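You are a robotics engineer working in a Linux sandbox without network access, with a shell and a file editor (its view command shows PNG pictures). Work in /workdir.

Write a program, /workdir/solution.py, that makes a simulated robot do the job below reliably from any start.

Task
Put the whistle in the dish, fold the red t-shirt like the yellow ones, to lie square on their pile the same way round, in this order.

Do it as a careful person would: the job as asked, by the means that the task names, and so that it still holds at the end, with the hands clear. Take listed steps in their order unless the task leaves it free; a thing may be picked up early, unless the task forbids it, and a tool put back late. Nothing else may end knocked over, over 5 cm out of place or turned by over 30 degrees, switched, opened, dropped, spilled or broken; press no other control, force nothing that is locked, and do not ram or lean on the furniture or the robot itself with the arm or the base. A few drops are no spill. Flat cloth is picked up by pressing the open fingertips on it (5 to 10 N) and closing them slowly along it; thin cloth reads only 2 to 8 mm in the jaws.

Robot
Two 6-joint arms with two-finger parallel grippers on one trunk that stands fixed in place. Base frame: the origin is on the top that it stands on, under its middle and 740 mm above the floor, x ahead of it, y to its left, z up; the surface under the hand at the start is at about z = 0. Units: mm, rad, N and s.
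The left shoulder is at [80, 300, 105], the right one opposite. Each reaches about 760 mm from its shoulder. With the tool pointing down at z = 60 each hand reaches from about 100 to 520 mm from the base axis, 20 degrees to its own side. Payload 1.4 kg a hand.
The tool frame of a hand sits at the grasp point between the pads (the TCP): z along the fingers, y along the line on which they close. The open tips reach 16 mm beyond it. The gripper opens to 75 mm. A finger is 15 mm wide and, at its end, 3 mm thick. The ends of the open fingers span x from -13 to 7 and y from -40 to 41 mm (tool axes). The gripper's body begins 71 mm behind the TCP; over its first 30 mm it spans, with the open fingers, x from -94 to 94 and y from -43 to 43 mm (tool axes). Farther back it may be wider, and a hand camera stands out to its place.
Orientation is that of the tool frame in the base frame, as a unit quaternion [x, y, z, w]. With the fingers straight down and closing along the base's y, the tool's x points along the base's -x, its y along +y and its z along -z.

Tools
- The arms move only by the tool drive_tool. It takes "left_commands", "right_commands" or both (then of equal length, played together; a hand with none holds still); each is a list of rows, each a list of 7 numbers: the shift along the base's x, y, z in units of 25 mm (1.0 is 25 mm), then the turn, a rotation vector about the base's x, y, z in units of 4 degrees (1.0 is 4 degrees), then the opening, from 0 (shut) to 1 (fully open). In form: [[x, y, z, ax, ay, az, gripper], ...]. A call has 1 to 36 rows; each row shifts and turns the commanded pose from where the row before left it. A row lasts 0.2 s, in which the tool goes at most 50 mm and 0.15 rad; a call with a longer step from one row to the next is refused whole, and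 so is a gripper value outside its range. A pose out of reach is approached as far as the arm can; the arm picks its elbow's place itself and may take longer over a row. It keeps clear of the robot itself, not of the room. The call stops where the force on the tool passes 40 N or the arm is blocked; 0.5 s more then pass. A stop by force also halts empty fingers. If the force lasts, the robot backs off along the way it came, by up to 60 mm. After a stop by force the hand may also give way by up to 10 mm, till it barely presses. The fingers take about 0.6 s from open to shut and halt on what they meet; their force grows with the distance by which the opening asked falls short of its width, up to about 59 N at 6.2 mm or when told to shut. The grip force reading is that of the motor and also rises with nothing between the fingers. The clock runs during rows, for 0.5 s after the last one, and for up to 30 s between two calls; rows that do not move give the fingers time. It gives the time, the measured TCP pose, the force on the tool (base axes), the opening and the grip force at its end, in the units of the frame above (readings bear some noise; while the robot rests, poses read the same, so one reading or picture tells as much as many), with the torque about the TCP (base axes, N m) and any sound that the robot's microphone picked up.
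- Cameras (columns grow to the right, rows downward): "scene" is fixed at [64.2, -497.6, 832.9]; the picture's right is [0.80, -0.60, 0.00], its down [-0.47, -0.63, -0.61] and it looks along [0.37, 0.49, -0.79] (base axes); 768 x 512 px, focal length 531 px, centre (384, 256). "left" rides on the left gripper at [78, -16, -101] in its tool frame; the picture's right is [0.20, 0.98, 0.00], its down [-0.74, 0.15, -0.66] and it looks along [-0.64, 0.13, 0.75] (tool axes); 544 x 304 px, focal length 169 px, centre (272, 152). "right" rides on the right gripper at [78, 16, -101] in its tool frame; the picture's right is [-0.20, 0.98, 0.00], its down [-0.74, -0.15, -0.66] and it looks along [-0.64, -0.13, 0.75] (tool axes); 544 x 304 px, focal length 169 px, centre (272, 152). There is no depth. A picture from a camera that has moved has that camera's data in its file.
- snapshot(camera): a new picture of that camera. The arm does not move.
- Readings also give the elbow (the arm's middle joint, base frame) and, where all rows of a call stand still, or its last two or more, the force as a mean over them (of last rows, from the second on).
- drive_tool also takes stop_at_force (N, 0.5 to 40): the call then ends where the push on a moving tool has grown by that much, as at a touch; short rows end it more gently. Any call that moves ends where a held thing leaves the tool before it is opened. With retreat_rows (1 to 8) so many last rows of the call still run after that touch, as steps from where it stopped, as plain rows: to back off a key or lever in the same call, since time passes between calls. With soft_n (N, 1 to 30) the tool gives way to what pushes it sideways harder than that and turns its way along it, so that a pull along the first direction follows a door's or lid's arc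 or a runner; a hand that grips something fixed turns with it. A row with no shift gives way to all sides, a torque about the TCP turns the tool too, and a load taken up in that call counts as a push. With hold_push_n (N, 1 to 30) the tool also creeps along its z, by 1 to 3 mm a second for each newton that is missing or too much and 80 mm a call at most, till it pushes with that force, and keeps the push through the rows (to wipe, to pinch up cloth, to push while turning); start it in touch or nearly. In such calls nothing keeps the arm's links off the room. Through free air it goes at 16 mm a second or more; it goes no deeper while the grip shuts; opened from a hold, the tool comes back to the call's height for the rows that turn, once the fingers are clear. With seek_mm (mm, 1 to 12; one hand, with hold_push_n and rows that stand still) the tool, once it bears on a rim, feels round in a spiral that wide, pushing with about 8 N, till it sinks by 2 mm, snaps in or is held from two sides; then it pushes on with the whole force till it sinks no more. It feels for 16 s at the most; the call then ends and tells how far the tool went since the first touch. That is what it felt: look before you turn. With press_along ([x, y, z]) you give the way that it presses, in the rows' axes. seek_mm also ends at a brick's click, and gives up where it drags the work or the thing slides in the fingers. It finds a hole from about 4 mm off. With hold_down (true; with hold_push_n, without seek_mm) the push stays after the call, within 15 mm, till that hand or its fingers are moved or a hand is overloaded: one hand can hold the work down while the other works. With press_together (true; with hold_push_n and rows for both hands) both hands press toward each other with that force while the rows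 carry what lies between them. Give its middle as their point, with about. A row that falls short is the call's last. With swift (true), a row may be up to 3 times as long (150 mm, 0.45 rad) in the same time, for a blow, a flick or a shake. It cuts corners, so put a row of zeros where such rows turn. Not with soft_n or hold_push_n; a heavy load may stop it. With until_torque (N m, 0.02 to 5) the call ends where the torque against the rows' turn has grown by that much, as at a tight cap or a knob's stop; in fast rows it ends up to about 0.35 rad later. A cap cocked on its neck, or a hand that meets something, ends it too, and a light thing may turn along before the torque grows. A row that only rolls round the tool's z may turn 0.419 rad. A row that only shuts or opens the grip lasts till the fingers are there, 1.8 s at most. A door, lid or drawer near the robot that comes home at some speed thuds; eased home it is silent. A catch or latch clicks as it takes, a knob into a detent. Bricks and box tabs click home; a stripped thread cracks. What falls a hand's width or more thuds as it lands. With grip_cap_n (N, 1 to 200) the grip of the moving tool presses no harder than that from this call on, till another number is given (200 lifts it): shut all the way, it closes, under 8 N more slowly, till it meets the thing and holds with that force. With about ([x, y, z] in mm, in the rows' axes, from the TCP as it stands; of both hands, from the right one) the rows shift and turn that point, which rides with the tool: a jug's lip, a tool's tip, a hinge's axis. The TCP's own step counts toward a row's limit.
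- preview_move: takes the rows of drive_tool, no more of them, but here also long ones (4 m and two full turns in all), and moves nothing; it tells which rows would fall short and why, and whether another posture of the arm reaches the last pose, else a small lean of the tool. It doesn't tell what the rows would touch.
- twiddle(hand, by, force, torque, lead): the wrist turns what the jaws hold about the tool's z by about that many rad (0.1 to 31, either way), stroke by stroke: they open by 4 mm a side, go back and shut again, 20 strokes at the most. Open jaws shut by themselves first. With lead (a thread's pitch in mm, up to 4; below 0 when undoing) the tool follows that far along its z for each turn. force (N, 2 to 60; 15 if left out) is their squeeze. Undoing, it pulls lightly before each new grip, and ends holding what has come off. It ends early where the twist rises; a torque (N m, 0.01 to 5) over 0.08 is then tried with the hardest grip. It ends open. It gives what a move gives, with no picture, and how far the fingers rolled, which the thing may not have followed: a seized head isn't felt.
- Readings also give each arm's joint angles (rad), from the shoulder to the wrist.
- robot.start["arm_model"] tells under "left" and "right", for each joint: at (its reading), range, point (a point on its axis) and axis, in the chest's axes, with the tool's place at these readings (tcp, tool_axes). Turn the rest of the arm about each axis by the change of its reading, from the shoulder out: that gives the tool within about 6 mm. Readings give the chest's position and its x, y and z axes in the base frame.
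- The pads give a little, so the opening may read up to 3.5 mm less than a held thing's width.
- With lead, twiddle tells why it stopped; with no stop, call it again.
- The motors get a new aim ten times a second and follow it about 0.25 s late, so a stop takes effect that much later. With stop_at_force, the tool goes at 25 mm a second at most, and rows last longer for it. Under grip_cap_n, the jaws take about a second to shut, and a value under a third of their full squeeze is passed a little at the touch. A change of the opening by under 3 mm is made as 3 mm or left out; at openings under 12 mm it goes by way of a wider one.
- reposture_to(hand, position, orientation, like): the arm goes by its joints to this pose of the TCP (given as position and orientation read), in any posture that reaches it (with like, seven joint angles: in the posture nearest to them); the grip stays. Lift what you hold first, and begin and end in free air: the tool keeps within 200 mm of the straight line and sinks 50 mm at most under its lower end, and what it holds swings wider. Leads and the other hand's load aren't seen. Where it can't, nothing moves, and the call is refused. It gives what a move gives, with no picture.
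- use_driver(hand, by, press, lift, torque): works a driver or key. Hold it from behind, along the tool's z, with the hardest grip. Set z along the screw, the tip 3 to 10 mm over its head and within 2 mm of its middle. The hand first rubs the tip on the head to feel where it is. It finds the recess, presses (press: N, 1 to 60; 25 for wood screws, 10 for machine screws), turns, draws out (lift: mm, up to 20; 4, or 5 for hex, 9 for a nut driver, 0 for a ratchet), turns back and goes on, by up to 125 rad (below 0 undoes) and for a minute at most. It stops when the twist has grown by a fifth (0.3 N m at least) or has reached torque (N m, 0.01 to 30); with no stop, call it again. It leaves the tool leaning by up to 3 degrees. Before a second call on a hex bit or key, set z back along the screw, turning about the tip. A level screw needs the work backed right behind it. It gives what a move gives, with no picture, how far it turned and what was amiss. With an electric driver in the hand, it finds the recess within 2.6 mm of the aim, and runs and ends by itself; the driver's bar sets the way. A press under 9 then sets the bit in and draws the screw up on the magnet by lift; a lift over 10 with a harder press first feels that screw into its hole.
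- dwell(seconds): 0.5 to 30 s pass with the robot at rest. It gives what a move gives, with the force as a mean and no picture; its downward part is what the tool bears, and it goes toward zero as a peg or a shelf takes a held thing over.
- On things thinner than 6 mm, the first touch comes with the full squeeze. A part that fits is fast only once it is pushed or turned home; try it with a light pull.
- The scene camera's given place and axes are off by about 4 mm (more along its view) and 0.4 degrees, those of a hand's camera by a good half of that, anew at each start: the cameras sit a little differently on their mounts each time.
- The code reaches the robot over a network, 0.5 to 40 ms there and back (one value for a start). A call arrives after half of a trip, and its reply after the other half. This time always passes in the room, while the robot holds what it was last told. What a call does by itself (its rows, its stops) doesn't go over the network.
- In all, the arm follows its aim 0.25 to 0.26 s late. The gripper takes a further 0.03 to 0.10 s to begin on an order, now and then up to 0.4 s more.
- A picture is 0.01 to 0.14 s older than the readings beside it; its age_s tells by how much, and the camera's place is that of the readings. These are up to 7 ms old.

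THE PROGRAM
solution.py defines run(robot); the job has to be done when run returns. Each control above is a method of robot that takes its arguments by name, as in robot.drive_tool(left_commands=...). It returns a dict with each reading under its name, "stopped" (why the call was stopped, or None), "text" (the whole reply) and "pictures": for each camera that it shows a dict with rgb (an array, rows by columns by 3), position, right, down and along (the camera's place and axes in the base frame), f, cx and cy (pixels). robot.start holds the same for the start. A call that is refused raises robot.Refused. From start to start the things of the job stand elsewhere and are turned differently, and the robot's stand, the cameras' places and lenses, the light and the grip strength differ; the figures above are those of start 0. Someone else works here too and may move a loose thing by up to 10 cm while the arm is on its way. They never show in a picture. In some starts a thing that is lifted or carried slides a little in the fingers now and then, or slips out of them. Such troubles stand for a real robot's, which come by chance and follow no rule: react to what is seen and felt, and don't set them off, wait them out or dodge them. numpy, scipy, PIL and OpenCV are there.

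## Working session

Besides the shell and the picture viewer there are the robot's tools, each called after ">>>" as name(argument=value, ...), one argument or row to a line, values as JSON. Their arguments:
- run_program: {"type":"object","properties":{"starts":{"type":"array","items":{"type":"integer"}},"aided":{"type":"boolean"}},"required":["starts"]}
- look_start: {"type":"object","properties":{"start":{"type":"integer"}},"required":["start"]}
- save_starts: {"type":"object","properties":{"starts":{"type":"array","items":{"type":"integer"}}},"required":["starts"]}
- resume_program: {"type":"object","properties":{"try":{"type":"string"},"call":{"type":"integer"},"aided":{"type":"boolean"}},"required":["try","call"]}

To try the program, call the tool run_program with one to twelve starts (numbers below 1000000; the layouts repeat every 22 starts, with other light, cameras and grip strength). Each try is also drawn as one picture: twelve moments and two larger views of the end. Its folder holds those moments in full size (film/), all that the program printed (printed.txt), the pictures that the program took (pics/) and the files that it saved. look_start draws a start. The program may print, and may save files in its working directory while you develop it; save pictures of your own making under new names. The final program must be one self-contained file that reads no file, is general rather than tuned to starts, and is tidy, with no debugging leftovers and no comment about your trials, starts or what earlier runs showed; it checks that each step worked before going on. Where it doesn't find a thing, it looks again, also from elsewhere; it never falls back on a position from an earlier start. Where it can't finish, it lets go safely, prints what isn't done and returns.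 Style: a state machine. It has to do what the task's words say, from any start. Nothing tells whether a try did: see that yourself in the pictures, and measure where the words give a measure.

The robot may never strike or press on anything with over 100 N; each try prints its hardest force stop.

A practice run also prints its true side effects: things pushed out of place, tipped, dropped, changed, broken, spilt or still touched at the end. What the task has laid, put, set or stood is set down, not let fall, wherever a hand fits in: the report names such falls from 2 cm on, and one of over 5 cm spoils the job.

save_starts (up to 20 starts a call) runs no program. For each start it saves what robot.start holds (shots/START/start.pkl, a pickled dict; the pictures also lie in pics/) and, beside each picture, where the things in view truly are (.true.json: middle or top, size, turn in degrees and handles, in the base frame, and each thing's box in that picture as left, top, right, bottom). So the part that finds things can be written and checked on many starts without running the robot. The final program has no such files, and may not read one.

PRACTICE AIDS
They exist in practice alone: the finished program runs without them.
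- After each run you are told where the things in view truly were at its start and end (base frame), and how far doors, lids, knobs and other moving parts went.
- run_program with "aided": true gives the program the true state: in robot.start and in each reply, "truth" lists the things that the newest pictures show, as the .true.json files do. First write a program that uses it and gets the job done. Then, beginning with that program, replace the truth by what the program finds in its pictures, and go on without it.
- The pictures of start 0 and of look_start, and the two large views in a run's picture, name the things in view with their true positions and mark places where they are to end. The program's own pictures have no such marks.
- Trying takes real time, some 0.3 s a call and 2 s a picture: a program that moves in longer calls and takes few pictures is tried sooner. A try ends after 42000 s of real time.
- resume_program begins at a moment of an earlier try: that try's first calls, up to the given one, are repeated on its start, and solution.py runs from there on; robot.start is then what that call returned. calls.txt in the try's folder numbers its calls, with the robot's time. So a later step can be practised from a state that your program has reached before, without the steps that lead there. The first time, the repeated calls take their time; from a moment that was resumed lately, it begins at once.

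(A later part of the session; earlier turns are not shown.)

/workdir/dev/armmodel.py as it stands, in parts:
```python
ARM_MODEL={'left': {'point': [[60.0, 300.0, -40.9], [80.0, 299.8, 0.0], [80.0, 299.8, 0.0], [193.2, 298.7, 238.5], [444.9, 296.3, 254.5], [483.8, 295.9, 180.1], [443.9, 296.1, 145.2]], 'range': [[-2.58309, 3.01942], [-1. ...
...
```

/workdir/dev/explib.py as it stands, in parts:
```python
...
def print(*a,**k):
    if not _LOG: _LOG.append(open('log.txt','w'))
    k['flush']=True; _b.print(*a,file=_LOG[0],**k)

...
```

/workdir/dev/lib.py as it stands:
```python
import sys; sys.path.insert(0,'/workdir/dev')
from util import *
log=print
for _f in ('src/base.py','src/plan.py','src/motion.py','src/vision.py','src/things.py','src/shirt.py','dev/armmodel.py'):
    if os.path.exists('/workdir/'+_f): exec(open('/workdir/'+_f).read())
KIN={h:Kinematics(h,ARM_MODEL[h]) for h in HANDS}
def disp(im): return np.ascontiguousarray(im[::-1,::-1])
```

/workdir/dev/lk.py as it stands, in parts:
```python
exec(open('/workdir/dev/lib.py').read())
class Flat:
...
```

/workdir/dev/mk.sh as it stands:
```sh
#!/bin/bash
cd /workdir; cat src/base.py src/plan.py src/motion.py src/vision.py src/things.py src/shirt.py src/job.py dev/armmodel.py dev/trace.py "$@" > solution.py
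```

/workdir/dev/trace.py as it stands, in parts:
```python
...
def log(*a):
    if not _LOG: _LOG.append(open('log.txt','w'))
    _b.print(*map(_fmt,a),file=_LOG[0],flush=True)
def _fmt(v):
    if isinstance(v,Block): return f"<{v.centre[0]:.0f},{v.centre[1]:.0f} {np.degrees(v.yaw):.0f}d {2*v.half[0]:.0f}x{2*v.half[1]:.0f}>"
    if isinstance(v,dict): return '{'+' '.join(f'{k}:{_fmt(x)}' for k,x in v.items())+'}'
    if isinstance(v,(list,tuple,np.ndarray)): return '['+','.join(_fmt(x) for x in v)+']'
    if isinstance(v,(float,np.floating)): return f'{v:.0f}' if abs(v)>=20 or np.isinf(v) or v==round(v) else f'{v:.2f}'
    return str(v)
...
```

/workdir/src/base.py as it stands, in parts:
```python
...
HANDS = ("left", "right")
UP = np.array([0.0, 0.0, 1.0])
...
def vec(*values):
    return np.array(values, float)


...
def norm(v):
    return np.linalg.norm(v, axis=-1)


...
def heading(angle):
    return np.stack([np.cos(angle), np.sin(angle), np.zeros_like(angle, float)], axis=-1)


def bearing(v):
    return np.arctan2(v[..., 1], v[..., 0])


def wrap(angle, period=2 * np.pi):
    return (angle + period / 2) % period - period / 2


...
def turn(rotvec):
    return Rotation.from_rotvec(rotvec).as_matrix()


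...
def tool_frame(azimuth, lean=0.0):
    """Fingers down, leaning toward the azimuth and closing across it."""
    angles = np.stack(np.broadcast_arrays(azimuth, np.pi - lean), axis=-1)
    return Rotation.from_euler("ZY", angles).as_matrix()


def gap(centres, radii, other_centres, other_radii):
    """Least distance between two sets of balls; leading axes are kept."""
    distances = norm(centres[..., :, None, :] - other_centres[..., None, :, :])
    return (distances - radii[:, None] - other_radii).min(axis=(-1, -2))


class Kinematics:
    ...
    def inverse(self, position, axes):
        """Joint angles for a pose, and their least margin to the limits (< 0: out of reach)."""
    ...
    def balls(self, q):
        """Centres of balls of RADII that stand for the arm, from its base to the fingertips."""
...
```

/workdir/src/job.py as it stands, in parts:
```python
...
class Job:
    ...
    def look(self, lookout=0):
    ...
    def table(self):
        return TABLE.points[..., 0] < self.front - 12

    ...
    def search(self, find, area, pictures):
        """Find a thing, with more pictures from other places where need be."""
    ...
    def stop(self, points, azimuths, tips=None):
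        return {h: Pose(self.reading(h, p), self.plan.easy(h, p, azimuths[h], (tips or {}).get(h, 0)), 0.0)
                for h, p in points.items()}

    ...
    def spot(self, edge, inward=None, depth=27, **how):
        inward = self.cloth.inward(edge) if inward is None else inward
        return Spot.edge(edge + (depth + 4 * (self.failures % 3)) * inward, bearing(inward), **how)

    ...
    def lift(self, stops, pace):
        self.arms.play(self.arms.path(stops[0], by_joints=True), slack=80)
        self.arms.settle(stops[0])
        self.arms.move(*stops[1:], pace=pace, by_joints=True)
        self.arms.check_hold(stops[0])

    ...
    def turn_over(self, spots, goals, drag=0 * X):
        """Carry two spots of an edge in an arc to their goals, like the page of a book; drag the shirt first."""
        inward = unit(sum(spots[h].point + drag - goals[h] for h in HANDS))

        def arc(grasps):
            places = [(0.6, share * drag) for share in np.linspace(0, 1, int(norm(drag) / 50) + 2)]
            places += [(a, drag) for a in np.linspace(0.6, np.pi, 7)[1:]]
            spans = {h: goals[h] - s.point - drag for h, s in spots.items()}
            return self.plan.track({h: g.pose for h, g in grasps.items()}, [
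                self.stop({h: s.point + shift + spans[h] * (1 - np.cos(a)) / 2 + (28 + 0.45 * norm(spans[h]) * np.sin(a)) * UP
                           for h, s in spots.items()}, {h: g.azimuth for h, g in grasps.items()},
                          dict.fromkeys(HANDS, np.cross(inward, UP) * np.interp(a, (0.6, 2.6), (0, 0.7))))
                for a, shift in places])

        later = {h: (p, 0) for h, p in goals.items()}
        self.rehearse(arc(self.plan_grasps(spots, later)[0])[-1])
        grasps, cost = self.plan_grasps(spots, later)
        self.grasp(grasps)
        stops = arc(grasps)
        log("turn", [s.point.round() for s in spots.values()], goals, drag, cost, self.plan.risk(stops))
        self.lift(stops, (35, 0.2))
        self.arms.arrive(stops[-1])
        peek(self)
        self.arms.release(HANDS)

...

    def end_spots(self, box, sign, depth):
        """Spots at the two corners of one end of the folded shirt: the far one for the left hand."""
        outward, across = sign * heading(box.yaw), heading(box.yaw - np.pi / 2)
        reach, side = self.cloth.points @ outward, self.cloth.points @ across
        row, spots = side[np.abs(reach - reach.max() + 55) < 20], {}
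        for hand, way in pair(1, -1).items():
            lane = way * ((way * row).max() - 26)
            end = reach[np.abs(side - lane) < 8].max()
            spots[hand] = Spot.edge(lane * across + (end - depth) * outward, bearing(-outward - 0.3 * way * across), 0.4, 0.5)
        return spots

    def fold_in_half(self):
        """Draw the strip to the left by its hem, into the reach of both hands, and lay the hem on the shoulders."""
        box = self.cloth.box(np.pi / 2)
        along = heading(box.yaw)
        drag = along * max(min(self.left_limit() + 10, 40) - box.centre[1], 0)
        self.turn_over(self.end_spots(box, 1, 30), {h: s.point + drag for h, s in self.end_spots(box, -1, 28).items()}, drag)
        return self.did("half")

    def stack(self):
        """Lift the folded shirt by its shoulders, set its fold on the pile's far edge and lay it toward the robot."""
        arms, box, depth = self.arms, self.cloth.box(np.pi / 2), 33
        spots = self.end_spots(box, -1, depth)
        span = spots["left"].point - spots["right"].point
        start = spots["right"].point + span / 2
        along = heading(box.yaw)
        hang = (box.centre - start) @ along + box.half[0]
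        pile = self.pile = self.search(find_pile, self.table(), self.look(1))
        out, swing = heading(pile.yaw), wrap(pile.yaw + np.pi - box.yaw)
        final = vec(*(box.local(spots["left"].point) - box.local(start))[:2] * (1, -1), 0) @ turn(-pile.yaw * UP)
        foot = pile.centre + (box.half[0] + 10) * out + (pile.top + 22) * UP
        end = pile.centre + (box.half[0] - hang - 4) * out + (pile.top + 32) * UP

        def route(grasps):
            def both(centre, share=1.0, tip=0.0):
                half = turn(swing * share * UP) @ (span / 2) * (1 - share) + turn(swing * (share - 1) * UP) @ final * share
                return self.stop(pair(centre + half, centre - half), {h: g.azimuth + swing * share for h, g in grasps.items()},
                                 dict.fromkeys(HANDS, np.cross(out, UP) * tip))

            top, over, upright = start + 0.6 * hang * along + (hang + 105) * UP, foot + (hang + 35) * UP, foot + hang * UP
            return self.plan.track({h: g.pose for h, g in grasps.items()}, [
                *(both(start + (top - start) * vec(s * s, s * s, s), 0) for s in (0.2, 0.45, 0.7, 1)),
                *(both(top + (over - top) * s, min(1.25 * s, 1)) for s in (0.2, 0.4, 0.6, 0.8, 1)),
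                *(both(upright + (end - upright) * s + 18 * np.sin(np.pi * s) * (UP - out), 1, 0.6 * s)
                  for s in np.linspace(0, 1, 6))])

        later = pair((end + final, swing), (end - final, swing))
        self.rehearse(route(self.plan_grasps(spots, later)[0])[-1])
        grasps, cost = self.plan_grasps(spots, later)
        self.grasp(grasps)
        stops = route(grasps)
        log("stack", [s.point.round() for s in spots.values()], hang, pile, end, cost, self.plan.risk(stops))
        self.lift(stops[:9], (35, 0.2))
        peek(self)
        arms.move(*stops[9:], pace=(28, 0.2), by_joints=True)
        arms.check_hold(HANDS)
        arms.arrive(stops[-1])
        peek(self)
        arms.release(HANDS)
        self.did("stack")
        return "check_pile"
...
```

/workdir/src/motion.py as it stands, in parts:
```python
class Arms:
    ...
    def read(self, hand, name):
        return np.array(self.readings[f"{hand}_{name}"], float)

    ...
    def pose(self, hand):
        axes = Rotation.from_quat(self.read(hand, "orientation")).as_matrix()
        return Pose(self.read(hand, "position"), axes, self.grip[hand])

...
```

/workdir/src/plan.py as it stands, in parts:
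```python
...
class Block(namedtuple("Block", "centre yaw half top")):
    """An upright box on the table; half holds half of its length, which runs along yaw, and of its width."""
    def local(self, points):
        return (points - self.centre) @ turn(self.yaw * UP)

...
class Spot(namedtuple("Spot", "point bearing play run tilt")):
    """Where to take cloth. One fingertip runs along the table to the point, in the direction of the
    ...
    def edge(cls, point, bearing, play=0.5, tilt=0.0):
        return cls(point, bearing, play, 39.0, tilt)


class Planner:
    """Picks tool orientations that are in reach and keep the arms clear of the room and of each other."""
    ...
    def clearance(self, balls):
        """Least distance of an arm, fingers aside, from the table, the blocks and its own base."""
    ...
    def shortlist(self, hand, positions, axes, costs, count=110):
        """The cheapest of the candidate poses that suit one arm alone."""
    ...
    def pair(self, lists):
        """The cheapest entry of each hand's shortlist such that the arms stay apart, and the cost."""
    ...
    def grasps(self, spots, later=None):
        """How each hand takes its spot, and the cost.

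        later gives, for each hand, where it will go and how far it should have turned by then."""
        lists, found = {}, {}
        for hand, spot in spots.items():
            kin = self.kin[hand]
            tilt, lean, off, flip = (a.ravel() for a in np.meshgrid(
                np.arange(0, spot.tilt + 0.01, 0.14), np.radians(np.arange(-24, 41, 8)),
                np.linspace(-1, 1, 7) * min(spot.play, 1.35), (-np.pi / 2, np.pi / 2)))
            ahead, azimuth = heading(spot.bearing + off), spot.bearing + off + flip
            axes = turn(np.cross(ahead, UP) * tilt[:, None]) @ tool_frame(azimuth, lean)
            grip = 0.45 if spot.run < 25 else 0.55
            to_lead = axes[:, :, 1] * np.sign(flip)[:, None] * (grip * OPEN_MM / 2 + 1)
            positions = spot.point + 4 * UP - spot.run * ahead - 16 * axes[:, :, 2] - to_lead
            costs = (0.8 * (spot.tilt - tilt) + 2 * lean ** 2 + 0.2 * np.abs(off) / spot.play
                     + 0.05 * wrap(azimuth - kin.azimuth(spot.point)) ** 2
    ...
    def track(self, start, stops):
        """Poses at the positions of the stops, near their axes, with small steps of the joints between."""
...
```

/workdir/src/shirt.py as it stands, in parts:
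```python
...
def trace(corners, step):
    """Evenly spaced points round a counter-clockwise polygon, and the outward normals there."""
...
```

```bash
            assert 1<=len(rows)<=36
            p=np.array(r[h+'_position'],float); R=Rotation.from_quat(r[h+'_orientation'])
            p[2]-=s.pre.pop(h,0)
            if kw.get('hold_push_n'): s.pre[h]=12 if kw['hold_push_n']>4 else 6
            for row in rows:
                d=np.array(row[:3])*25; rv=np.radians(np.array(row[3:6])*4); f=3 if swift else 1
                assert np.linalg.norm(d)<=50*f and np.linalg.norm(rv)<=.15*f and 0<=row[6]<=1,(d,rv)
                p=p+d; R=Rotation.from_rotvec(rv)*R
                q,mg=KIN[h].inverse(p,R.as_matrix())
                if mg<0 and (q[2]<.45 or np.delete(np.minimum(q-KIN[h].low,KIN[h].high-q),2).min()<0): print('MOCK unreachable',h,p.round(),q.round(2))
            q=q.copy(); q[[0,4,5]]*=KIN[h].sign; q[4]+=np.pi/2; r[h+'_joint angles']=list(np.insert(q,2,0))
            r[h+'_position']=list(map(float,p.round(1))); r[h+'_orientation']=list(map(float,R.as_quat())); r[h+'_gripper_width']=max(17 if s.k==0 else 3,75*row[6]); r[h+'_grip_force']=15 if row[6]==0 else 0
        held=r['left_grip_force']+r['right_grip_force']>5
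        if s.held and not held: s.k=min(s.k+1,len(s.seq)-1)
        s.held=held
        r['time']=round(r['time']+.5+.2*len(rows or left_commands),1); r['pictures']={}
        r['stopped']=None; r['text']=''; s.r=r
        return s.r
    def snapshot(s,camera):
        things=[(rect(PX,PY,270,220),8,(200,150,100))]+[(rect(PX,PY,216,178),z,YEL) for z in (14,30,46)]+[(rect(PX+50,PY,60,90),46,WHITE),(rect(506,265,100,70),16,(210,210,210)),
                (rect(506,265,51,19) if s.k else rect(488,130,51,19,1),11,(230,110,40))]+s.seq[s.k]
        if camera=='scene': c=dict(s.cam); c['rgb']=render(c,things,(768,512))
        else:
            p=np.array(s.r[camera+'_position']); R=Rotation.from_quat(s.r[camera+'_orientation']).as_matrix(); o,r,a=CAM[camera]
            c=dict(position=p+R@o,right=R@r,down=R@np.cross(a,r),along=R@a,f=169,cx=272,cy=152); c['rgb']=render(c,things,(544,304))
        return {'stopped':None,'pictures':{camera:c}}
    def dwell(s,seconds): return s.r
    def preview_move(s,**k): return {'text':'ok'}
if __name__=='__main__':
    spec=importlib.util.spec_from_file_location('sol','/workdir/solution.py'); m=importlib.util.module_from_spec(spec); spec.loader.exec_module(m)
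    os.makedirs('/tmp/mock',exist_ok=True); os.chdir('/tmp/mock')
    m.run(Mock(m))
E
dev/mk.sh && time PYTHONDONTWRITEBYTECODE=1 python3 dev/mock.py; grep -v '^\[' /tmp/mock/log.txt | cut -c1-200
```

```text
STATE survey
pile <284,204 0d 225x195> front 580
STATE find_whistle
whistle <488,130 56d 55x23> dish <506,265 0d 100x72>
STATE pick_whistle
close <488,130 56d 55x23> <488,131 56d 54x22>
STATE place_whistle
close <506,265 0d 100x72> <505,265 0d 102x72>
STATE find_whistle
whistle <506,265 0d 55x22> dish <505,265 0d 102x72>
STATE inspect
LOOK 1 call 38 [] hem right -0.35 area 29556 print 0 hidden 0.00 trust [1,1,1]
STATE drag_out
  aim right [-0,0,0] wrong 0 4138
STATE inspect
LOOK 2 call 50 [drag] sideways -0.47 area 40675 print 0 hidden 0.00 trust [1,1,1]
STATE drag_out
  aim right [-0,0,0] wrong 0 3440
STATE inspect
LOOK 3 call 62 [drag] sideways -0.91 area 29262 print 0 hidden 0.00 trust [1,1,1]
option ends [[330,-4],[330,-406]] 0.04
STATE lay
  aim left [-0,-0,0] wrong 0 3355
  aim right [-0,0,0] wrong 0 3344
lay 480 {left:[128,30,30] right:[128,-450,30]} [400,0,360]
STATE inspect
LOOK 4 call 78 [ends] hem right 0.98 area 94350 print 0 hidden 0.00 trust [1,1,1]
option sleeves [[148,27],[392,-291]] 1.08
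STATE lay
  aim left [0,0,-0] wrong 0 1777
  aim right [-0,0,0] wrong 0 3729
lay 479 {left:[128,30,30] right:[128,-449,30]} [425,0,385]
STATE inspect
LOOK 5 call 94 [sleeves] by sleeves 0.98 area 123000 print 5369 hidden 0.05 trust [1,1,1]
option diagonal [[444,-66],[142,-407]] 0.60
STATE lay
  aim left [-0,0,0] wrong 0 4344
  aim right [-0,0,0] wrong 0 2582
lay 480 {left:[128,30,30] right:[128,-450,30]} [365,0,325]
STATE inspect
LOOK 6 call 108 [diagonal] hem left 0.98 area 94456 print 0 hidden 0.00 trust [1,1,1]
option side [[144,17],[374,-242]] 1.10
STATE lay
  aim left [-0,0,0] wrong 0 1798
  aim right [-0,0,0] wrong 0 4355
lay 390 {left:[164,30,30] right:[164,-360,30]} [415,0,375]
STATE inspect
LOOK 7 call 123 [side] sideways 0.97 area 119456 print 0 hidden 0.00 trust [1,1,1]
option side [[374,29],[318,-337]] 0.01
STATE lay
  aim left [1,-0,-0] wrong 0 4033
  aim right [-0,0,0] wrong 0 4319
lay 385 {left:[167,30,30] right:[167,-355,30]} [420,0,380]
STATE inspect
LOOK 8 call 137 [side] sideways 0.97 area 119456 print 5300 hidden 0.00 trust [1,1,1]
option first side [[371,28],[337,-328]] 0.19
STATE lay
  aim left [-0,0,0] wrong 0 3908
  aim right [0,-0,-0] wrong 0 3823
lay 362 {left:[148,-25,88] right:[148,-387,30]} [410,0,370]
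STATE inspect
LOOK 9 call 150 [first side] sideways 0.93 area 110081 print 0 hidden 0.00 trust [1,1,1]
first fold: collar 92 hem 242 110081
STATE fold_second_side
  rehearse left 1 [0.10,-0.45,0]
  rehearse right 1 [-0.56,0.53,0]
  aim left [-0,0,0] wrong 0 3934
  aim right [-0,-0,-0] wrong 0 3860
turn [[371,-25,0],[451,-301,0]] {left:[294,-25,0] right:[224,-301,0]} [0,0,0] 0.26 0
PEEK 62
STATE inspect
LOOK 10 call 168 [second side] sideways 0.19 area 80725 print 0 hidden 0.00 trust [1,1,1]
squared <245,-216 90d 428x186> [2,-0.50] 1.00
STATE fold_in_half
  rehearse left 1 [0.25,0.11,-0]
  rehearse right 0.30 [-0.30,0.16,0]
  aim left [-0,0,0] wrong 0 3985
  aim right [-0,0,0] wrong 0 2541
turn [[312,-32,0],[178,-30,0]] {left:[312,-146,0] right:[178,-146,0]} [0.00,256,0] 1.05 0.20
PEEK 72
STATE inspect
LOOK 11 call 186 [half] hem right 0.10 area 41944 print 0 hidden 0.00 trust [1,1,1]
squared <245,-69 90d 224x186> [-0.50,-0.50] 0.99
STATE stack
  rehearse left 1 [0.33,-0.01,-0]
  rehearse right 0.30 [0.16,-0.22,-0]
  aim left [-0,0,0] wrong 0 3830
  aim right [-1,-0,0] wrong 0 2189
stack [[312,-147,0],[178,-147,0]] 190 <285,204 0d 222x195> [203,204,82] 6.87 0.28
PEEK 85
PEEK 88
STATE check_pile
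ON PILE <286,209 0d 224x184> <285,204 0d 222x195> [[-1.00,2.75],[-3.50,2.75],[-3.50,-7.25],[-1.00,-7.25]] [2,2] 0.99 True
LOOK 12 call 216 [stack] hem right 0.10 area 41500 print 5062 hidden 0.00 trust [1,1,1,1,1,1]
STATE find_whistle
whistle <506,265 0d 55x22> dish <505,265 0d 102x72>
real	0m42.882s
user	0m43.610s
sys	0m0.833s
```

```bash
cd /workdir && cat > /tmp/b.py <<'E'
exec(open('/workdir/dev/lib.py').read())
PL=Planner(ARM_MODEL); PL.blocks=[Block(vec(285,204,0),0,vec(120,100),55)]
def test(y,x0,skew,play,tilt,later=True,sign=1,half=67):
    spots={h:Spot.edge(vec(x0+w*half,y,0),bearing(vec(-skew*w,sign,0)),play,tilt) for h,w in (('left',1),('right',-1))}
    g,c=PL.grasps(spots,{'left':(vec(203,270,82),1.57),'right':(vec(203,137,82),1.57)} if later else None)
    B={h:KIN[h].balls(KIN[h].inverse(*g[h].pose[:2])[0]) for h in HANDS}
    print(y,x0,skew,play,'cost %.2f'%c,'gap %.0f'%gap(B['left'][5:],PL.RADII[5:],B['right'][5:],PL.RADII[5:]),*[f"| {h} az {np.degrees(g[h].azimuth):.0f} z {g[h].pose.axes[:,2].round(2)} y {g[h].pose.axes[:,1].round(2)} clr {PL.clearance(B[h]):.0f}" for h in HANDS])
for y in (-110,-147,-200,-230):
    for skew,play in ((.3,.4),(.45,.6)): test(y,245,skew,play,.5)
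for y in (-147,-220): test(y,245,.3,.4,.5,False); test(y,275,.3,.4,.5)
E
python3 /tmp/b.py
```

```text
-110 245 0.3 0.4 cost 1.32 gap 26 | left az 220 z [-0.21 -0.18 -0.96] y [ 0.64 -0.77 -0.  ] clr 50 | right az -40 z [ 0.36  0.22 -0.9 ] y [0.58 0.7  0.41] clr 18
-110 245 0.45 0.6 cost 1.20 gap 25 | left az 227 z [-0.19 -0.2  -0.96] y [ 0.73 -0.68  0.  ] clr 51 | right az -47 z [ 0.3   0.28 -0.91] y [0.67 0.62 0.41] clr 18
-147 245 0.3 0.4 cost 7.02 gap -19 | left az -6 z [ 0.4  -0.04 -0.91] y [0.11 0.99 0.  ] clr 56 | right az -40 z [ 0.04  0.48 -0.88] y [0.58 0.7  0.41] clr 21
-147 245 0.45 0.6 cost 1.58 gap 24 | left az 239 z [-0.28 -0.45 -0.85] y [ 0.85 -0.52 -0.  ] clr 39 | right az -24 z [ 0.17  0.37 -0.91] y [0.37 0.83 0.41] clr 23Traceback (most recent call last):
  File "/tmp/b.py", line 9, in <module>
    for skew,play in ((.3,.4),(.45,.6)): test(y,245,skew,play,.5)
                                         ~~~~^^^^^^^^^^^^^^^^^^^^
  File "/tmp/b.py", line 5, in test
    g,c=PL.grasps(spots,{'left':(vec(203,270,82),1.57),'right':(vec(203,137,82),1.57)} if later else None)
        ~~~~~~~~~^^^^^^^^^^^^^^^^^^^^^^^^^^^^^^^^^^^^^^^^^^^^^^^^^^^^^^^^^^^^^^^^^^^^^^^^^^^^^^^^^^^^^^^^^
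  File "<string>", line 122, in grasps
  File "<string>", line 79, in shortlist
Stuck: a place is out of reach
```

```bash
cd /workdir && python3 - <<'E'
s=open('src/plan.py').read()
s=s.replace("np.arange(0, spot.tilt + 0.01, 0.14), np.radians","np.unique([spot.tilt, max(spot.tilt - 0.14, 0)]), np.radians")
open('src/plan.py','w').write(s)
s=open('src/job.py').read()
a=s.index('    def stack(self):'); b=s.index('        later = pair((end + final')
s=s[:a]+'''    def stack(self):
        """Lift the folded shirt by its fold, set its collar on the pile's near edge and lay it away from the robot."""
        arms, box = self.arms, self.cloth.box(np.pi / 2)
        spots = self.end_spots(box, 1, 30)
        start, half = (spots["left"].point + spots["right"].point) / 2, (spots["left"].point - spots["right"].point) / 2
        hang = box.local(start)[0] + box.half[0]
        pile = self.pile = self.search(find_pile, self.table(), self.look(1))
        out, swing = heading(pile.yaw), wrap(pile.yaw + np.pi - box.yaw)
        final = turn(pile.yaw * UP) @ (half @ turn(box.yaw * UP) * vec(1, -1, 0))
        upright = pile.centre - (box.half[0] + 10) * out + (pile.top + hang + 22) * UP
        end = pile.centre + (hang - box.half[0]) * out + (pile.top + 32) * UP

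        def route(grasps):
            def both(centre, share=1.0, tip=0.0):
                arm = turn(swing * share * UP) @ half * (1 - share) + turn(swing * (share - 1) * UP) @ final * share
                return self.stop(pair(centre + arm, centre - arm), {h: g.azimuth + swing * share for h, g in grasps.items()},
                                 dict.fromkeys(HANDS, np.cross(UP, out) * tip))

            top, over = start - 0.6 * hang * heading(box.yaw) + (hang + 105) * UP, upright + 35 * UP
            return self.plan.track({h: g.pose for h, g in grasps.items()}, [
                *(both(start + (top - start) * vec(s * s, s * s, s), 0) for s in (0.2, 0.45, 0.7, 1)),
                *(both(top + (over - top) * vec(s * s, s, s), min(1.25 * s, 1)) for s in (0.2, 0.4, 0.6, 0.8, 1)),
                *(both(upright + (end - upright) * s + 18 * np.sin(np.pi * s) * (UP + out), 1, 0.5 * s)
                  for s in np.linspace(0, 1, 6))])

'''+s[b:]
s=s.replace("bearing(-outward - 0.3 * way * across), 0.4, 0.5)","bearing(-outward - 0.2 * way * across), 0.45, 0.44)")
open('src/job.py','w').write(s)
s=open('dev/trace.py').read()
s+='''
def poses(stops):
    for st in stops: log('     ',*[f"{h[0]} {_fmt(p.position.round())} z{_fmt(p.axes[:,2].round(1))} y{_fmt(p.axes[:,1].round(1))}" for h,p in st.items()])
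'''
open('dev/trace.py','w').write(s)
s=open('src/job.py').read()
s=s.replace("        self.lift(stops[:9], (35, 0.2))","        poses(stops)\n        self.lift(stops[:9], (35, 0.2))").replace("        self.lift(stops, (35, 0.2))","        poses(stops)\n        self.lift(stops, (35, 0.2))")
open('src/job.py','w').write(s)
E
export PYTHONDONTWRITEBYTECODE=1; dev/mk.sh; for p in 256,120 290,284; do PILE=$p python3 dev/mock.py; grep -v '^\[' /tmp/mock/log.txt | sed -n '/STATE fold_in_half/,/check_pile/p' | sed 's/\.\([0-9]\)0/.\1/g' | cut -c1-200; grep -E 'option|TROUBLE' /tmp/mock/log.txt; done
```

```text
STATE fold_in_half
  rehearse left 1 [0.39,-0.23,-0]
  rehearse right 0.3 [-0.55,0.09,0]
  aim left [0,0,0] wrong 0 3947
  aim right [-0,0,0] wrong 0 4003
turn [[312,-47,0],[178,-47,0]] {left:[312,-207,0] right:[178,-207,0]} [0.0,215,0] 3.95 1.32
      l [311,-80,123] z[0,-0.6,-0.8] y[0.5,0.7,-0.5] r [179,-80,123] z[0.5,0.2,-0.8] y[-0.5,0.8,-0.2]
      l [311,-37,123] z[-0.1,-0.5,-0.9] y[0.5,0.8,-0.4] r [179,-37,123] z[0.5,0.3,-0.8] y[-0.6,0.8,-0]
      l [311,6,123] z[-0.1,-0.3,-0.9] y[0.5,0.8,-0.3] r [179,6,123] z[0.3,0.5,-0.8] y[-0.6,0.8,0.2]
      l [311,49,123] z[-0.1,-0.2,-1] y[0.5,0.9,-0.2] r [179,49,123] z[0.3,0.5,-0.8] y[-0.6,0.8,0.2]
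      l [312,92,123] z[-0.1,-0.2,-1] y[0.5,0.9,-0.2] r [179,92,123] z[0.3,0.5,-0.8] y[-0.6,0.8,0.2]
      l [312,135,123] z[-0.1,-0.1,-1] y[0.5,0.9,-0.1] r [179,135,123] z[0.4,0.7,-0.7] y[-0.9,0.5,-0]
      l [312,78,172] z[0.1,-0.2,-1] y[0.5,0.9,-0.1] r [179,78,172] z[0.5,0.7,-0.6] y[-0.7,0.7,0.2]
      l [312,3,195] z[0,-0.3,-0.9] y[0.5,0.8,-0.3] r [179,3,195] z[0.4,0.6,-0.6] y[-0.7,0.7,0.2]
      l [311,-75,189] z[0.1,-0.4,-0.9] y[0.5,0.8,-0.3] r [179,-75,189] z[0.5,0.5,-0.8] y[-0.7,0.7,-0]
      l [311,-144,154] z[0,-0.5,-0.9] y[0.5,0.8,-0.5] r [179,-144,154] z[0.5,0.3,-0.8] y[-0.7,0.7,-0.1]
      l [311,-190,97] z[-0.1,-0.6,-0.8] y[0.7,0.5,-0.5] r [179,-190,97] z[0.4,-0,-0.9] y[-0.4,0.9,-0.2]
      l [311,-207,28] z[-0.1,-0.6,-0.8] y[0.7,0.5,-0.5] r [179,-207,28] z[0.5,-0.2,-0.8] y[-0.3,0.8,-0.4]
PEEK 72
STATE inspect
LOOK 11 call 186 [half] hem right 0.1 area 41919 print 0 hidden 0.0 trust [1,1,1]
squared <245,-114 90d 224x186> [-0.5,-0.5] 0.99
STATE stack
  rehearse left 1 [-0.47,-0.05,0]
  rehearse right 1 [-0.04,0.22,-0]
  aim left [0,0,0] wrong 0 3943
  aim right [0,-0,0] wrong 0 3963
stack [[312,-32,0],[178,-32,0]] 193 <256,111 0d 220x200> [338,111,82] 4.58 0.08
      l [311,-37,60] z[-0.1,-0.3,-0.9] y[0.5,0.8,-0.3] r [179,-37,60] z[0.5,0.2,-0.8] y[-0.5,0.8,-0.2]
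      l [311,-56,134] z[0.1,-0.5,-0.9] y[0.5,0.8,-0.4] r [179,-56,134] z[0.5,0.3,-0.8] y[-0.8,0.5,-0.2]
      l [311,-89,209] z[0.2,-0.5,-0.8] y[0.5,0.8,-0.4] r [179,-89,209] z[0.5,0.4,-0.8] y[-0.6,0.8,-0]
      l [312,-148,298] z[0.3,-0.7,-0.6] y[0.6,0.7,-0.5] r [179,-149,298] z[0.5,0.5,-0.7] y[-0.7,0.8,0.1]
      l [302,-71,298] z[0.4,-0.6,-0.7] y[0.3,0.8,-0.6] r [180,-122,298] z[0.4,0.5,-0.8] y[-0.9,0.5,-0.1]
      l [275,2,299] z[0.4,-0.5,-0.8] y[-0.1,0.8,-0.6] r [181,-92,299] z[0.3,0.5,-0.8] y[-1,0.2,-0.2]
      l [231,69,299] z[0.4,-0.4,-0.8] y[-0.5,0.7,-0.6] r [180,-54,299] z[0.2,0.5,-0.8] y[-0.9,-0.1,-0.4]
      l [175,126,300] z[0.5,-0.4,-0.8] y[-0.6,0.5,-0.6] r [175,-7,300] z[0.1,0.6,-0.8] y[-0.8,-0.4,-0.4]
      l [135,178,300] z[0.6,-0.5,-0.7] y[-0.4,0.5,-0.7] r [135,45,300] z[-0.1,0.6,-0.8] y[-0.9,-0.4,-0.3]
      l [135,178,265] z[0.6,-0.5,-0.6] y[-0.4,0.5,-0.8] r [135,45,265] z[-0.1,0.5,-0.9] y[-0.8,-0.5,-0.2]
      l [186,178,239] z[0.5,-0.2,-0.8] y[-0.7,0.5,-0.5] r [186,45,239] z[-0.1,0.5,-0.8] y[-0.8,-0.5,-0.2]
      l [233,178,209] z[0.2,-0.1,-1] y[-0.8,0.5,-0.2] r [233,45,209] z[-0.2,0.5,-0.8] y[-0.8,-0.6,-0.1]
      l [274,178,172] z[0,-0.1,-1] y[-0.9,0.5,-0.1] r [274,45,172] z[-0.3,0.6,-0.7] y[-0.9,-0.3,0.2]
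      l [308,178,129] z[-0.2,-0.1,-1] y[-0.9,0.5,0.1] r [308,45,129] z[-0.4,0.7,-0.7] y[-0.9,-0.4,0.1]
      l [338,178,82] z[-0.3,-0.1,-1] y[-0.8,0.5,0.2] r [338,45,82] z[-0.4,0.7,-0.6] y[-0.9,-0.5,0.2]
PEEK 85
PEEK 88
STATE check_pile
option ends [[330,-76],[330,-476]] 0.15
option sleeves [[147,-46],[392,-364]] 0.84
option diagonal [[444,-138],[142,-481]] 0.69
option side [[144,-56],[374,-315]] 0.50
option side [[374,-44],[318,-410]] 0.07
option first side [[371,-45],[338,-401]] 0.25
Not done: the red t-shirt does not lie neatly folded on the pile.
STATE fold_in_half
  rehearse left 1 [0.24,0.11,-0]
  rehearse right 1 [0.5,-0.11,0]
  aim left [-0,0,0] wrong 0 2685
  aim right [-0,-0,0] wrong 0 3619
turn [[312,-32,0],[178,-30,0]] {left:[312,-146,0] right:[178,-146,0]} [0.0,256,0] 1.02 0.0
      l [311,-65,122] z[0.1,-0.5,-0.9] y[0.6,0.7,-0.3] r [178,-63,123] z[0.2,-0.1,-1] y[-0.3,-1,0]
      l [311,-22,122] z[0.1,-0.3,-0.9] y[0.6,0.8,-0.2] r [178,-20,123] z[0.2,0.1,-1] y[-0.2,-1,-0.1]
      l [312,21,122] z[0,-0.2,-1] y[0.6,0.8,-0.2] r [178,23,123] z[0.2,0.3,-0.9] y[-0.2,-0.9,-0.3]
      l [312,63,122] z[0,-0.1,-1] y[0.6,0.8,-0.1] r [178,65,123] z[0.2,0.3,-0.9] y[-0.2,-0.9,-0.3]
      l [312,106,122] z[0,-0,-1] y[0.6,0.8,-0] r [178,108,123] z[0.2,0.4,-0.9] y[-0.2,-0.9,-0.5]
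      l [312,149,122] z[0,0.1,-1] y[0.6,0.8,0.1] r [178,151,123] z[0.2,0.6,-0.7] y[-0.2,-0.7,-0.7]
      l [312,191,122] z[0,0.2,-1] y[0.6,0.8,0.2] r [178,194,123] z[0.2,0.8,-0.6] y[-0.1,-0.5,-0.8]
      l [312,135,170] z[0.2,0.1,-1] y[0.6,0.8,0.2] r [178,137,171] z[0.2,0.8,-0.5] y[-0.1,-0.5,-0.8]
      l [312,62,193] z[0.3,-0,-1] y[0.6,0.8,0.1] r [178,63,194] z[0.2,0.7,-0.7] y[-0.1,-0.6,-0.7]
      l [312,-16,187] z[0.4,-0.1,-0.9] y[0.5,0.8,0.1] r [178,-15,188] z[0.2,0.7,-0.7] y[-0.1,-0.7,-0.7]
      l [311,-83,153] z[0.4,-0.2,-0.9] y[0.7,0.6,0.2] r [178,-83,153] z[0.3,0.6,-0.7] y[-0.5,-0.5,-0.7]
      l [311,-130,96] z[0.4,-0.1,-0.9] y[0.7,0.7,0.3] r [178,-129,97] z[0.3,0.5,-0.8] y[-0.5,-0.6,-0.6]
      l [311,-146,28] z[0.3,-0.2,-0.9] y[0.8,0.6,0.1] r [178,-146,28] z[0.3,0.4,-0.9] y[-0.6,-0.7,-0.5]
PEEK 72
STATE inspect
LOOK 11 call 186 [half] hem right 0.11 area 41975 print 0 hidden 0.0 trust [1,1,1]
squared <245,-69 90d 224x186> [-0.5,-0.5] 0.99
STATE stack
TROUBLE a place is out of reach
STATE inspect
LOOK 12 call 194 [half] hem right 0.11 area 41975 print 0 hidden 0.0 trust [1,1,1]
squared <245,-69 90d 224x186> [-0.5,-0.5] 0.99
STATE stack
TROUBLE a place is out of reach
STATE inspect
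LOOK 13 call 202 [half] hem right 0.11 area 41975 print 0 hidden 0.0 trust [1,1,1]
squared <245,-69 90d 224x186> [-0.5,-0.5] 0.99
STATE stack
TROUBLE a place is out of reach
STATE inspect
LOOK 14 call 210 [half] hem right 0.11 area 41975 print 0 hidden 0.0 trust [1,1,1]
STATE drag_out
  aim right [0,0,0] wrong 0 3839
STATE inspect
LOOK 15 call 222 [drag] hem left 0.17 area 53681 print 7050 hidden 0.0 trust [1,1,1]
option ends [[330,-4],[330,-406]] 0.04
option sleeves [[148,27],[392,-291]] 0.25
option diagonal [[444,-66],[142,-407]] 0.60
option side [[144,17],[374,-242]] 0.34
option side [[374,29],[318,-337]] 0.01
option first side [[371,28],[337,-328]] 0.18
TROUBLE a place is out of reach
TROUBLE a place is out of reach
TROUBLE a place is out of reach
```

```bash
cd /workdir && cat > /tmp/b.py <<'E'
exec(open('/workdir/dev/lib.py').read())
PL=Planner(ARM_MODEL); print(KIN['left'].low,KIN['left'].high)
for z in (200,240,265,300):
    o=[]
    for r in (90,110,130,150,170,200,240):
        p=vec(60+r,300,z)
        try:
            A=PL.TURNS@tool_frame(0.); s=PL.shortlist('left',p,A,PL.TURN_COSTS); o.append(f"{r}:{s.costs[0]:.2f}{A[s.index[0]][:,2].round(1)}")
        except Stuck: o.append(f'{r}:-')
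    print(z,*o)
def test(name,spots,later):
    try: g,c=PL.grasps(spots,later)
    except Stuck: print(name,'stuck'); return
    B={h:KIN[h].balls(KIN[h].inverse(*g[h].pose[:2])[0]) for h in HANDS}
    print(name,'cost %.2f'%c,'gap %.0f'%gap(B['left'][5:],PL.RADII[5:],B['right'][5:],PL.RADII[5:]),*[f"| {h} az {np.degrees(g[h].azimuth):.0f} z {g[h].pose.axes[:,2].round(2)} y {g[h].pose.axes[:,1].round(2)} clr {PL.clearance(B[h]):.0f}" for h in HANDS])
for py in (111,204):
  PL.blocks=[Block(vec(270,py,0),0,vec(120,100),55)]; print('pile',py)
  for y in (-215,-147,-60,-30,10):
    test(f'side {y}',{h:Spot.edge(vec(245+w*67,y,0),bearing(vec(-w,0,0)),.3,.3) for h,w in (('left',1),('right',-1))},None)
    if y>-100: test(f'end  {y}',{h:Spot.edge(vec(245+w*67,y,0),bearing(vec(-.2*w,-1,0)),.45,.44) for h,w in (('left',1),('right',-1))},None)
E
python3 /tmp/b.py; grep -h '^stack' runs/039*/log.txt;  sed -n '/STATE stack/,$p' runs/039_start72/log.txt | grep -v snap | cut -c1-170 | head -14
```

```text
[-3.01942    -1.53589     0.6402     -1.53589    -1.53588633 -2.05949   ] [2.58309    2.05949    3.05433    1.53589    1.53589367 2.05949   ]
200 90:2.06[ 0.6 -0.  -0.8] 110:0.36[ 0.5  0.  -0.9] 130:0.36[ 0.4  0.2 -0.9] 150:0.13[ 0.4  0.  -0.9] 170:0.13[ 0.3 -0.1 -0.9] 200:0.06[ 0.2 -0.1 -1. ] 240:0.06[ 0.2 -0.1 -1. ]
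240 90:- 110:0.54[ 0.7 -0.  -0.7] 130:0.37[ 0.6 -0.  -0.8] 150:0.37[ 0.5 -0.2 -0.8] 170:0.24[ 0.5 -0.1 -0.9] 200:0.24[ 0.5 -0.1 -0.9] 240:0.13[ 0.4  0.  -0.9]
265 90:- 110:0.73[ 0.8 -0.  -0.7] 130:0.54[ 0.7 -0.  -0.7] 150:0.37[ 0.6 -0.  -0.8] 170:0.37[ 0.6 -0.  -0.8] 200:0.37[ 0.5 -0.2 -0.8] 240:0.24[ 0.5 -0.1 -0.9]
300 90:- 110:- 130:0.73[ 0.8 -0.  -0.7] 150:0.73[ 0.8 -0.  -0.7] 170:0.54[ 0.7 -0.  -0.7] 200:0.54[ 0.6 -0.2 -0.7] 240:0.37[ 0.6 -0.  -0.8]
pile 111
side -215 cost 2.58 gap 59 | left az 281 z [-0.03 -0.55 -0.84] y [ 0.97  0.2  -0.16] clr 45 | right az 101 z [ 0.16  0.03 -0.99] y [-0.97 -0.2  -0.16] clr 4
side -147 cost 0.83 gap 67 | left az 270 z [-0.15 -0.41 -0.9 ] y [ 0.99 -0.   -0.16] clr 18 | right az 107 z [ 0.15  0.05 -0.99] y [-0.94 -0.29 -0.16] clr 18
side -60 cost 0.18 gap 63 | left az 270 z [-0.16 -0.14 -0.98] y [ 0.99 -0.   -0.16] clr 41 | right az 90 z [ 0.3   0.   -0.96] y [-0.96  0.   -0.3 ] clr 21
end  -60 cost 2.61 gap 49 | left az -37 z [-0.18 -0.24 -0.96] y [ 0.58  0.76 -0.3 ] clr 5 | right az 37 z [ 0.49  0.03 -0.87] y [-0.58  0.76 -0.3 ] clr 15
side -30 cost 0.13 gap 68 | left az 276 z [-0.28 -0.17 -0.95] y [ 0.95  0.1  -0.3 ] clr 26 | right az 90 z [ 0.3   0.   -0.96] y [-0.96  0.   -0.3 ] clr 21
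end  -30 cost 4.70 gap 40 | left az -28 z [-0.02 -0.32 -0.95] y [ 0.46  0.84 -0.3 ] clr 2 | right az 37 z [ 0.57  0.12 -0.81] y [-0.58  0.76 -0.3 ] clr -0
side 10 cost 0.22 gap 35 | left az 264 z [-0.16  0.02 -0.99] y [ 0.98 -0.1  -0.16] clr 19 | right az 90 z [ 0.3   0.   -0.96] y [-0.96  0.   -0.3 ] clr 18
end  10 cost 4.77 gap 23 | left az -37 z [ 0.16 -0.46 -0.87] y [ 0.58  0.76 -0.3 ] clr 1 | right az -177 z [ 0.29 -0.27 -0.92] y [ 0.05 -0.95  0.3 ] clr 1
pile 204
side -215 cost 2.58 gap 59 | left az 281 z [-0.03 -0.55 -0.84] y [ 0.97  0.2  -0.16] clr 41 | right az 101 z [ 0.16  0.03 -0.99] y [-0.97 -0.2  -0.16] clr 4
side -147 cost 0.83 gap 67 | left az 270 z [-0.15 -0.41 -0.9 ] y [ 0.99 -0.   -0.16] clr 40 | right az 107 z [ 0.15  0.05 -0.99] y [-0.94 -0.29 -0.16] clr 18
side -60 cost 0.18 gap 63 | left az 270 z [-0.16 -0.14 -0.98] y [ 0.99 -0.   -0.16] clr 42 | right az 90 z [ 0.3   0.   -0.96] y [-0.96  0.   -0.3 ] clr 21
end  -60 cost 0.71 gap 26 | left az -37 z [-0.26 -0.34 -0.9 ] y [ 0.55  0.72 -0.43] clr 43 | right az -194 z [ 0.06 -0.32 -0.95] y [-0.24 -0.93  0.3 ] clr 36
side -30 cost 0.13 gap 68 | left az 276 z [-0.28 -0.17 -0.95] y [ 0.95  0.1  -0.3 ] clr 41 | right az 90 z [ 0.3   0.   -0.96] y [-0.96  0.   -0.3 ] clr 21
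end  -30 cost 0.70 gap 26 | left az -37 z [-0.26 -0.34 -0.9 ] y [ 0.55  0.72 -0.43] clr 46 | right az -194 z [ 0.06 -0.32 -0.95] y [-0.24 -0.93  0.3 ] clr 18
side 10 cost 0.07 gap 51 | left az 270 z [-0.29 -0.14 -0.95] y [ 0.96 -0.   -0.3 ] clr 42 | right az 90 z [ 0.3   0.   -0.96] y [-0.96  0.   -0.3 ] clr 18
end  10 cost 2.30 gap 17 | left az -37 z [-0.37 -0.25 -0.9 ] y [ 0.55  0.72 -0.43] clr 18 | right az -169 z [ 0.19 -0.26 -0.95] y [ 0.19 -0.94  0.3 ] clr 11
stack [[152,-68,0],[279,-64,0]] 392 1.14
stack [[158,-57,0],[288,-57,0]] 396 1.17
stack [[149,-61,0],[294,-54,0]] 396 1.03
stack [[147,-60,0],[294,-57,0]] 399 1.10
stack [[136,-74,0],[270,-64,0]] 391 1.16
STATE stack
stack [[149,-61,0],[294,-54,0]] 396 1.03
[127] w1076 t200.4 | l [132, -54, 94] F[1, 0, 1] w41.0 g0 | r [312, -43, 92] F[1, -1, 1] w41.4 g0 
  aim left [-0,-3,0] wrong 0 1737
  aim right [-4,-8,0] wrong 0 4025
[130] w1086 t202.8 | l [134, -58, 26] F[1, 1, 8] w41.0 g0 | r [309, -50, 25] F[0, 1, 1] w41.4 g0 
[131] w1126 t206.7 | l [139, -73, 26] F[-2, 3, 6] w3.2 g12 | r [301, -60, 22] F[1, 3, 7] w4.0 g16 
[132] w1141 t208.1 | l [144, -77, 58] F[0, 0, -1] w3.2 g12 | r [293, -73, 60] F[-2, 0, -2] w4.0 g16 
[133] w1172 t211.2 | l [162, -181, 489] F[1, -2, 1] w3.2 g12 | r [311, -163, 485] F[0, 0, 1] w3.6 g15 
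[134] w1221 t216.9 | l [245, 323, 484] F[0, 2, 1] w3.2 g12 | r [255, 190, 473] F[1, 0, -1] w3.2 g13 
[135] w1228 t217.9 | l [245, 324, 484] F[0, 1, 1] w3.2 g12 | r [255, 190, 473] F[1, 0, -1] w3.2 g14 
[139] w1257 t220.9 | l [463, 329, 258] F[0, 0, 0] w3.2 g12 | r [465, 183, 251] F[-3, -5, -3] w3.2 g13 
[143] w1285 t223.6 | l [229, 328, 96] F[1, 0, 1] w3.2 g12 | r [232, 184, 99] F[-1, -2, 0] w3.2 g13 
[147] w1311 t225.8 | l [220, 326, 178] F[0, 0, -1] w22.3 g0 | r [223, 163, 163] F[-2, -2, -2] w22.3 g0 
```

```bash
cd /workdir && python3 - <<'E'
s=open('src/job.py').read()
a=s.index('    def end_spots('); b=s.index('    def fold_in_half')
s=s[:a]+'''    def end_spots(self, box, sign, depth):
        """Spots at the two corners of one end of the folded shirt, taken from its sides: the far one for the left hand."""
        outward, across = sign * heading(box.yaw), heading(box.yaw - np.pi / 2)
        reach, spots = self.cloth.points @ outward, {}
        for hand, side in pair(across, -across).items():
            offset = self.cloth.points @ side
            end = reach[np.abs(offset - box.centre @ side - box.half[1] + 30) < 8].max()
            edge = offset[np.abs(reach - end + depth + 5) < 12].max()
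            spots[hand] = Spot.edge((edge - 25) * side + (end - depth) * outward, bearing(-side - 0.3 * outward), 0.3, 0.42)
        return spots

'''+s[b:]
s=s.replace("self.end_spots(box, 1, 30), {h: s.point + drag for h, s in self.end_spots(box, -1, 28)","self.end_spots(box, 1, 27), {h: s.point + drag for h, s in self.end_spots(box, -1, 24)")
s=s.replace("spots = self.end_spots(box, 1, 30)","spots = self.end_spots(box, 1, 27)")
s=s.replace("upright + 35 * UP","upright + 30 * (UP + out)")
s=s.replace("""(pile.top + hang + 22) * UP
""","""(pile.top + hang + 15) * UP
        upright += out * max(122 - norm((upright + final - arms.kin["left"].base)[:2]), 0)
""")
open('src/job.py','w').write(s)
E
export PYTHONDONTWRITEBYTECODE=1; dev/mk.sh; for p in 256,120 290,284; do PILE=$p python3 dev/mock.py; grep -v '^\[' /tmp/mock/log.txt | sed -n '/STATE fold_in_half/,/check_pile/p' | sed 's/\.\([0-9]\)0/.\1/g' | grep -v -E 'aim|rehearse|PEEK|STATE' | awk '!/^  /||NR%2' | cut -c1-200; grep -E 'TROUBLE' /tmp/mock/log.txt; done
```

```text
turn [[312,-44,0],[178,-44,0]] {left:[312,-211,0] right:[177,-211,0]} [0.0,215,0] 0.43 0.49
      l [312,-35,125] z[0,-0.2,-1] y[1,0.3,-0.1] r [177,-35,125] z[0.4,0,-0.9] y[-0.9,0.3,-0.3]
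      l [312,51,125] z[0,-0,-1] y[1,0.3,0] r [177,51,125] z[0.3,0.3,-0.9] y[-0.9,0.3,-0.2]
      l [313,137,125] z[0,0.1,-1] y[1,0.3,0] r [178,137,125] z[0.3,0.6,-0.7] y[-0.9,0.3,-0.2]
      l [312,3,198] z[0.2,-0.2,-0.9] y[0.9,0.3,0.1] r [177,3,198] z[0.5,0.5,-0.7] y[-0.9,0.3,-0.4]
      l [312,-147,157] z[0.3,-0.5,-0.8] y[0.9,0.4,0.1] r [178,-146,157] z[0.4,0.2,-0.9] y[-0.9,-0.2,-0.4]
      l [312,-211,28] z[0.3,-0.4,-0.8] y[0.9,0.4,0.1] r [178,-211,28] z[0.3,0,-1] y[-0.9,-0.2,-0.3]
LOOK 11 call 186 [half] hem right 0.1 area 41919 print 0 hidden 0.0 trust [1,1,1]
squared <245,-114 90d 224x186> [-0.5,-0.5] 0.99
stack [[312,-29,0],[178,-29,0]] 196 <256,111 0d 220x200> [340,111,82] 0.76 0
      l [312,-34,60] z[-0.1,-0.1,-1] y[1,0.2,-0.1] r [177,-34,60] z[0.3,0.2,-0.9] y[-0.9,0.3,-0.2]
      l [312,-87,211] z[0.3,-0.4,-0.9] y[1,0.2,0.2] r [177,-87,211] z[0.5,0.4,-0.7] y[-0.9,0.3,-0.4]
      l [304,-70,299] z[0.4,-0.6,-0.7] y[0.8,0.6,0] r [180,-121,299] z[0.5,0.5,-0.7] y[-0.8,0,-0.6]
      l [242,70,295] z[0.4,-0.5,-0.8] y[0.3,0.9,-0.4] r [190,-55,295] z[0.3,0.5,-0.8] y[-0.6,-0.6,-0.5]
      l [165,179,291] z[0.5,-0.5,-0.7] y[0,0.8,-0.5] r [165,44,291] z[0.1,0.6,-0.8] y[-0.3,-0.8,-0.6]
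      l [187,179,236] z[0.4,-0.3,-0.9] y[-0.1,0.9,-0.4] r [186,44,236] z[-0.1,0.4,-0.9] y[-0.3,-0.9,-0.3]
      l [275,179,171] z[0,-0.1,-1] y[-0.2,1,-0.1] r [275,44,171] z[-0.1,0.3,-1] y[-0.3,-0.9,-0.3]
      l [341,179,82] z[-0.3,-0.1,-1] y[-0.2,1,-0] r [340,44,82] z[-0.2,0.2,-1] y[-0.3,-0.9,-0.1]
turn [[312,-29,0],[178,-27,0]] {left:[312,-150,0] right:[178,-150,0]} [0.0,256,0] 0.16 0.3
      l [312,-19,124] z[0,-0.2,-1] y[1,0.3,-0.1] r [177,-17,124] z[0.4,0,-0.9] y[-0.9,0.3,-0.3]
      l [313,66,124] z[0,-0,-1] y[1,0.3,0] r [177,68,124] z[0.3,0.3,-0.9] y[-0.9,0.3,-0.2]
      l [313,151,124] z[0,0.1,-1] y[1,0.3,0] r [177,154,124] z[0.2,0.6,-0.7] y[-1,-0,-0.2]
      l [313,136,173] z[0.2,0.1,-1] y[0.9,0.3,0.2] r [177,139,174] z[0.4,0.7,-0.6] y[-0.9,0.3,-0.3]
      l [312,-17,190] z[0.1,-0.3,-0.9] y[0.9,0.3,0] r [177,-16,191] z[0.3,0.6,-0.7] y[-0.9,0.3,-0.2]
      l [312,-133,98] z[-0,-0.4,-0.9] y[1,0.3,-0.1] r [177,-133,98] z[0.2,0.4,-0.9] y[-0.9,-0.2,-0.3]
LOOK 11 call 186 [half] hem right 0.11 area 41975 print 0 hidden 0.0 trust [1,1,1]
squared <245,-69 90d 224x186> [-0.5,-0.5] 0.99
stack [[312,13,0],[178,16,0]] 195 <289,281 0d 225x190> [372,281,82] 0.33 0
      l [312,-11,135] z[0,-0.2,-1] y[1,0.3,-0.1] r [177,-8,135] z[0.4,0.2,-0.9] y[-0.9,0.3,-0.3]
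      l [313,-104,300] z[0.2,-0.7,-0.6] y[0.9,0.3,-0.1] r [178,-101,300] z[0.5,0.4,-0.8] y[-0.9,0.3,-0.4]
      l [286,99,296] z[0.4,-0.5,-0.8] y[0.5,0.8,-0.2] r [191,3,296] z[0.2,0.5,-0.8] y[-0.8,-0.4,-0.4]
      l [217,272,292] z[0.7,-0,-0.7] y[-0.2,1,-0.2] r [219,137,292] z[0.2,0.6,-0.8] y[-0.2,-0.7,-0.6]
      l [172,349,260] z[0.6,0.3,-0.7] y[-0.3,0.9,0.2] r [174,214,260] z[-0,0.7,-0.7] y[-0.4,-0.7,-0.6]
      l [268,349,206] z[0.2,0.3,-1] y[-0.3,0.9,0.2] r [270,214,206] z[0.1,0.6,-0.8] y[-0.2,-0.7,-0.6]
      l [341,349,128] z[-0,0,-1] y[-0.3,1,0.1] r [344,214,128] z[0.1,0.5,-0.9] y[-0.2,-0.9,-0.5]
```

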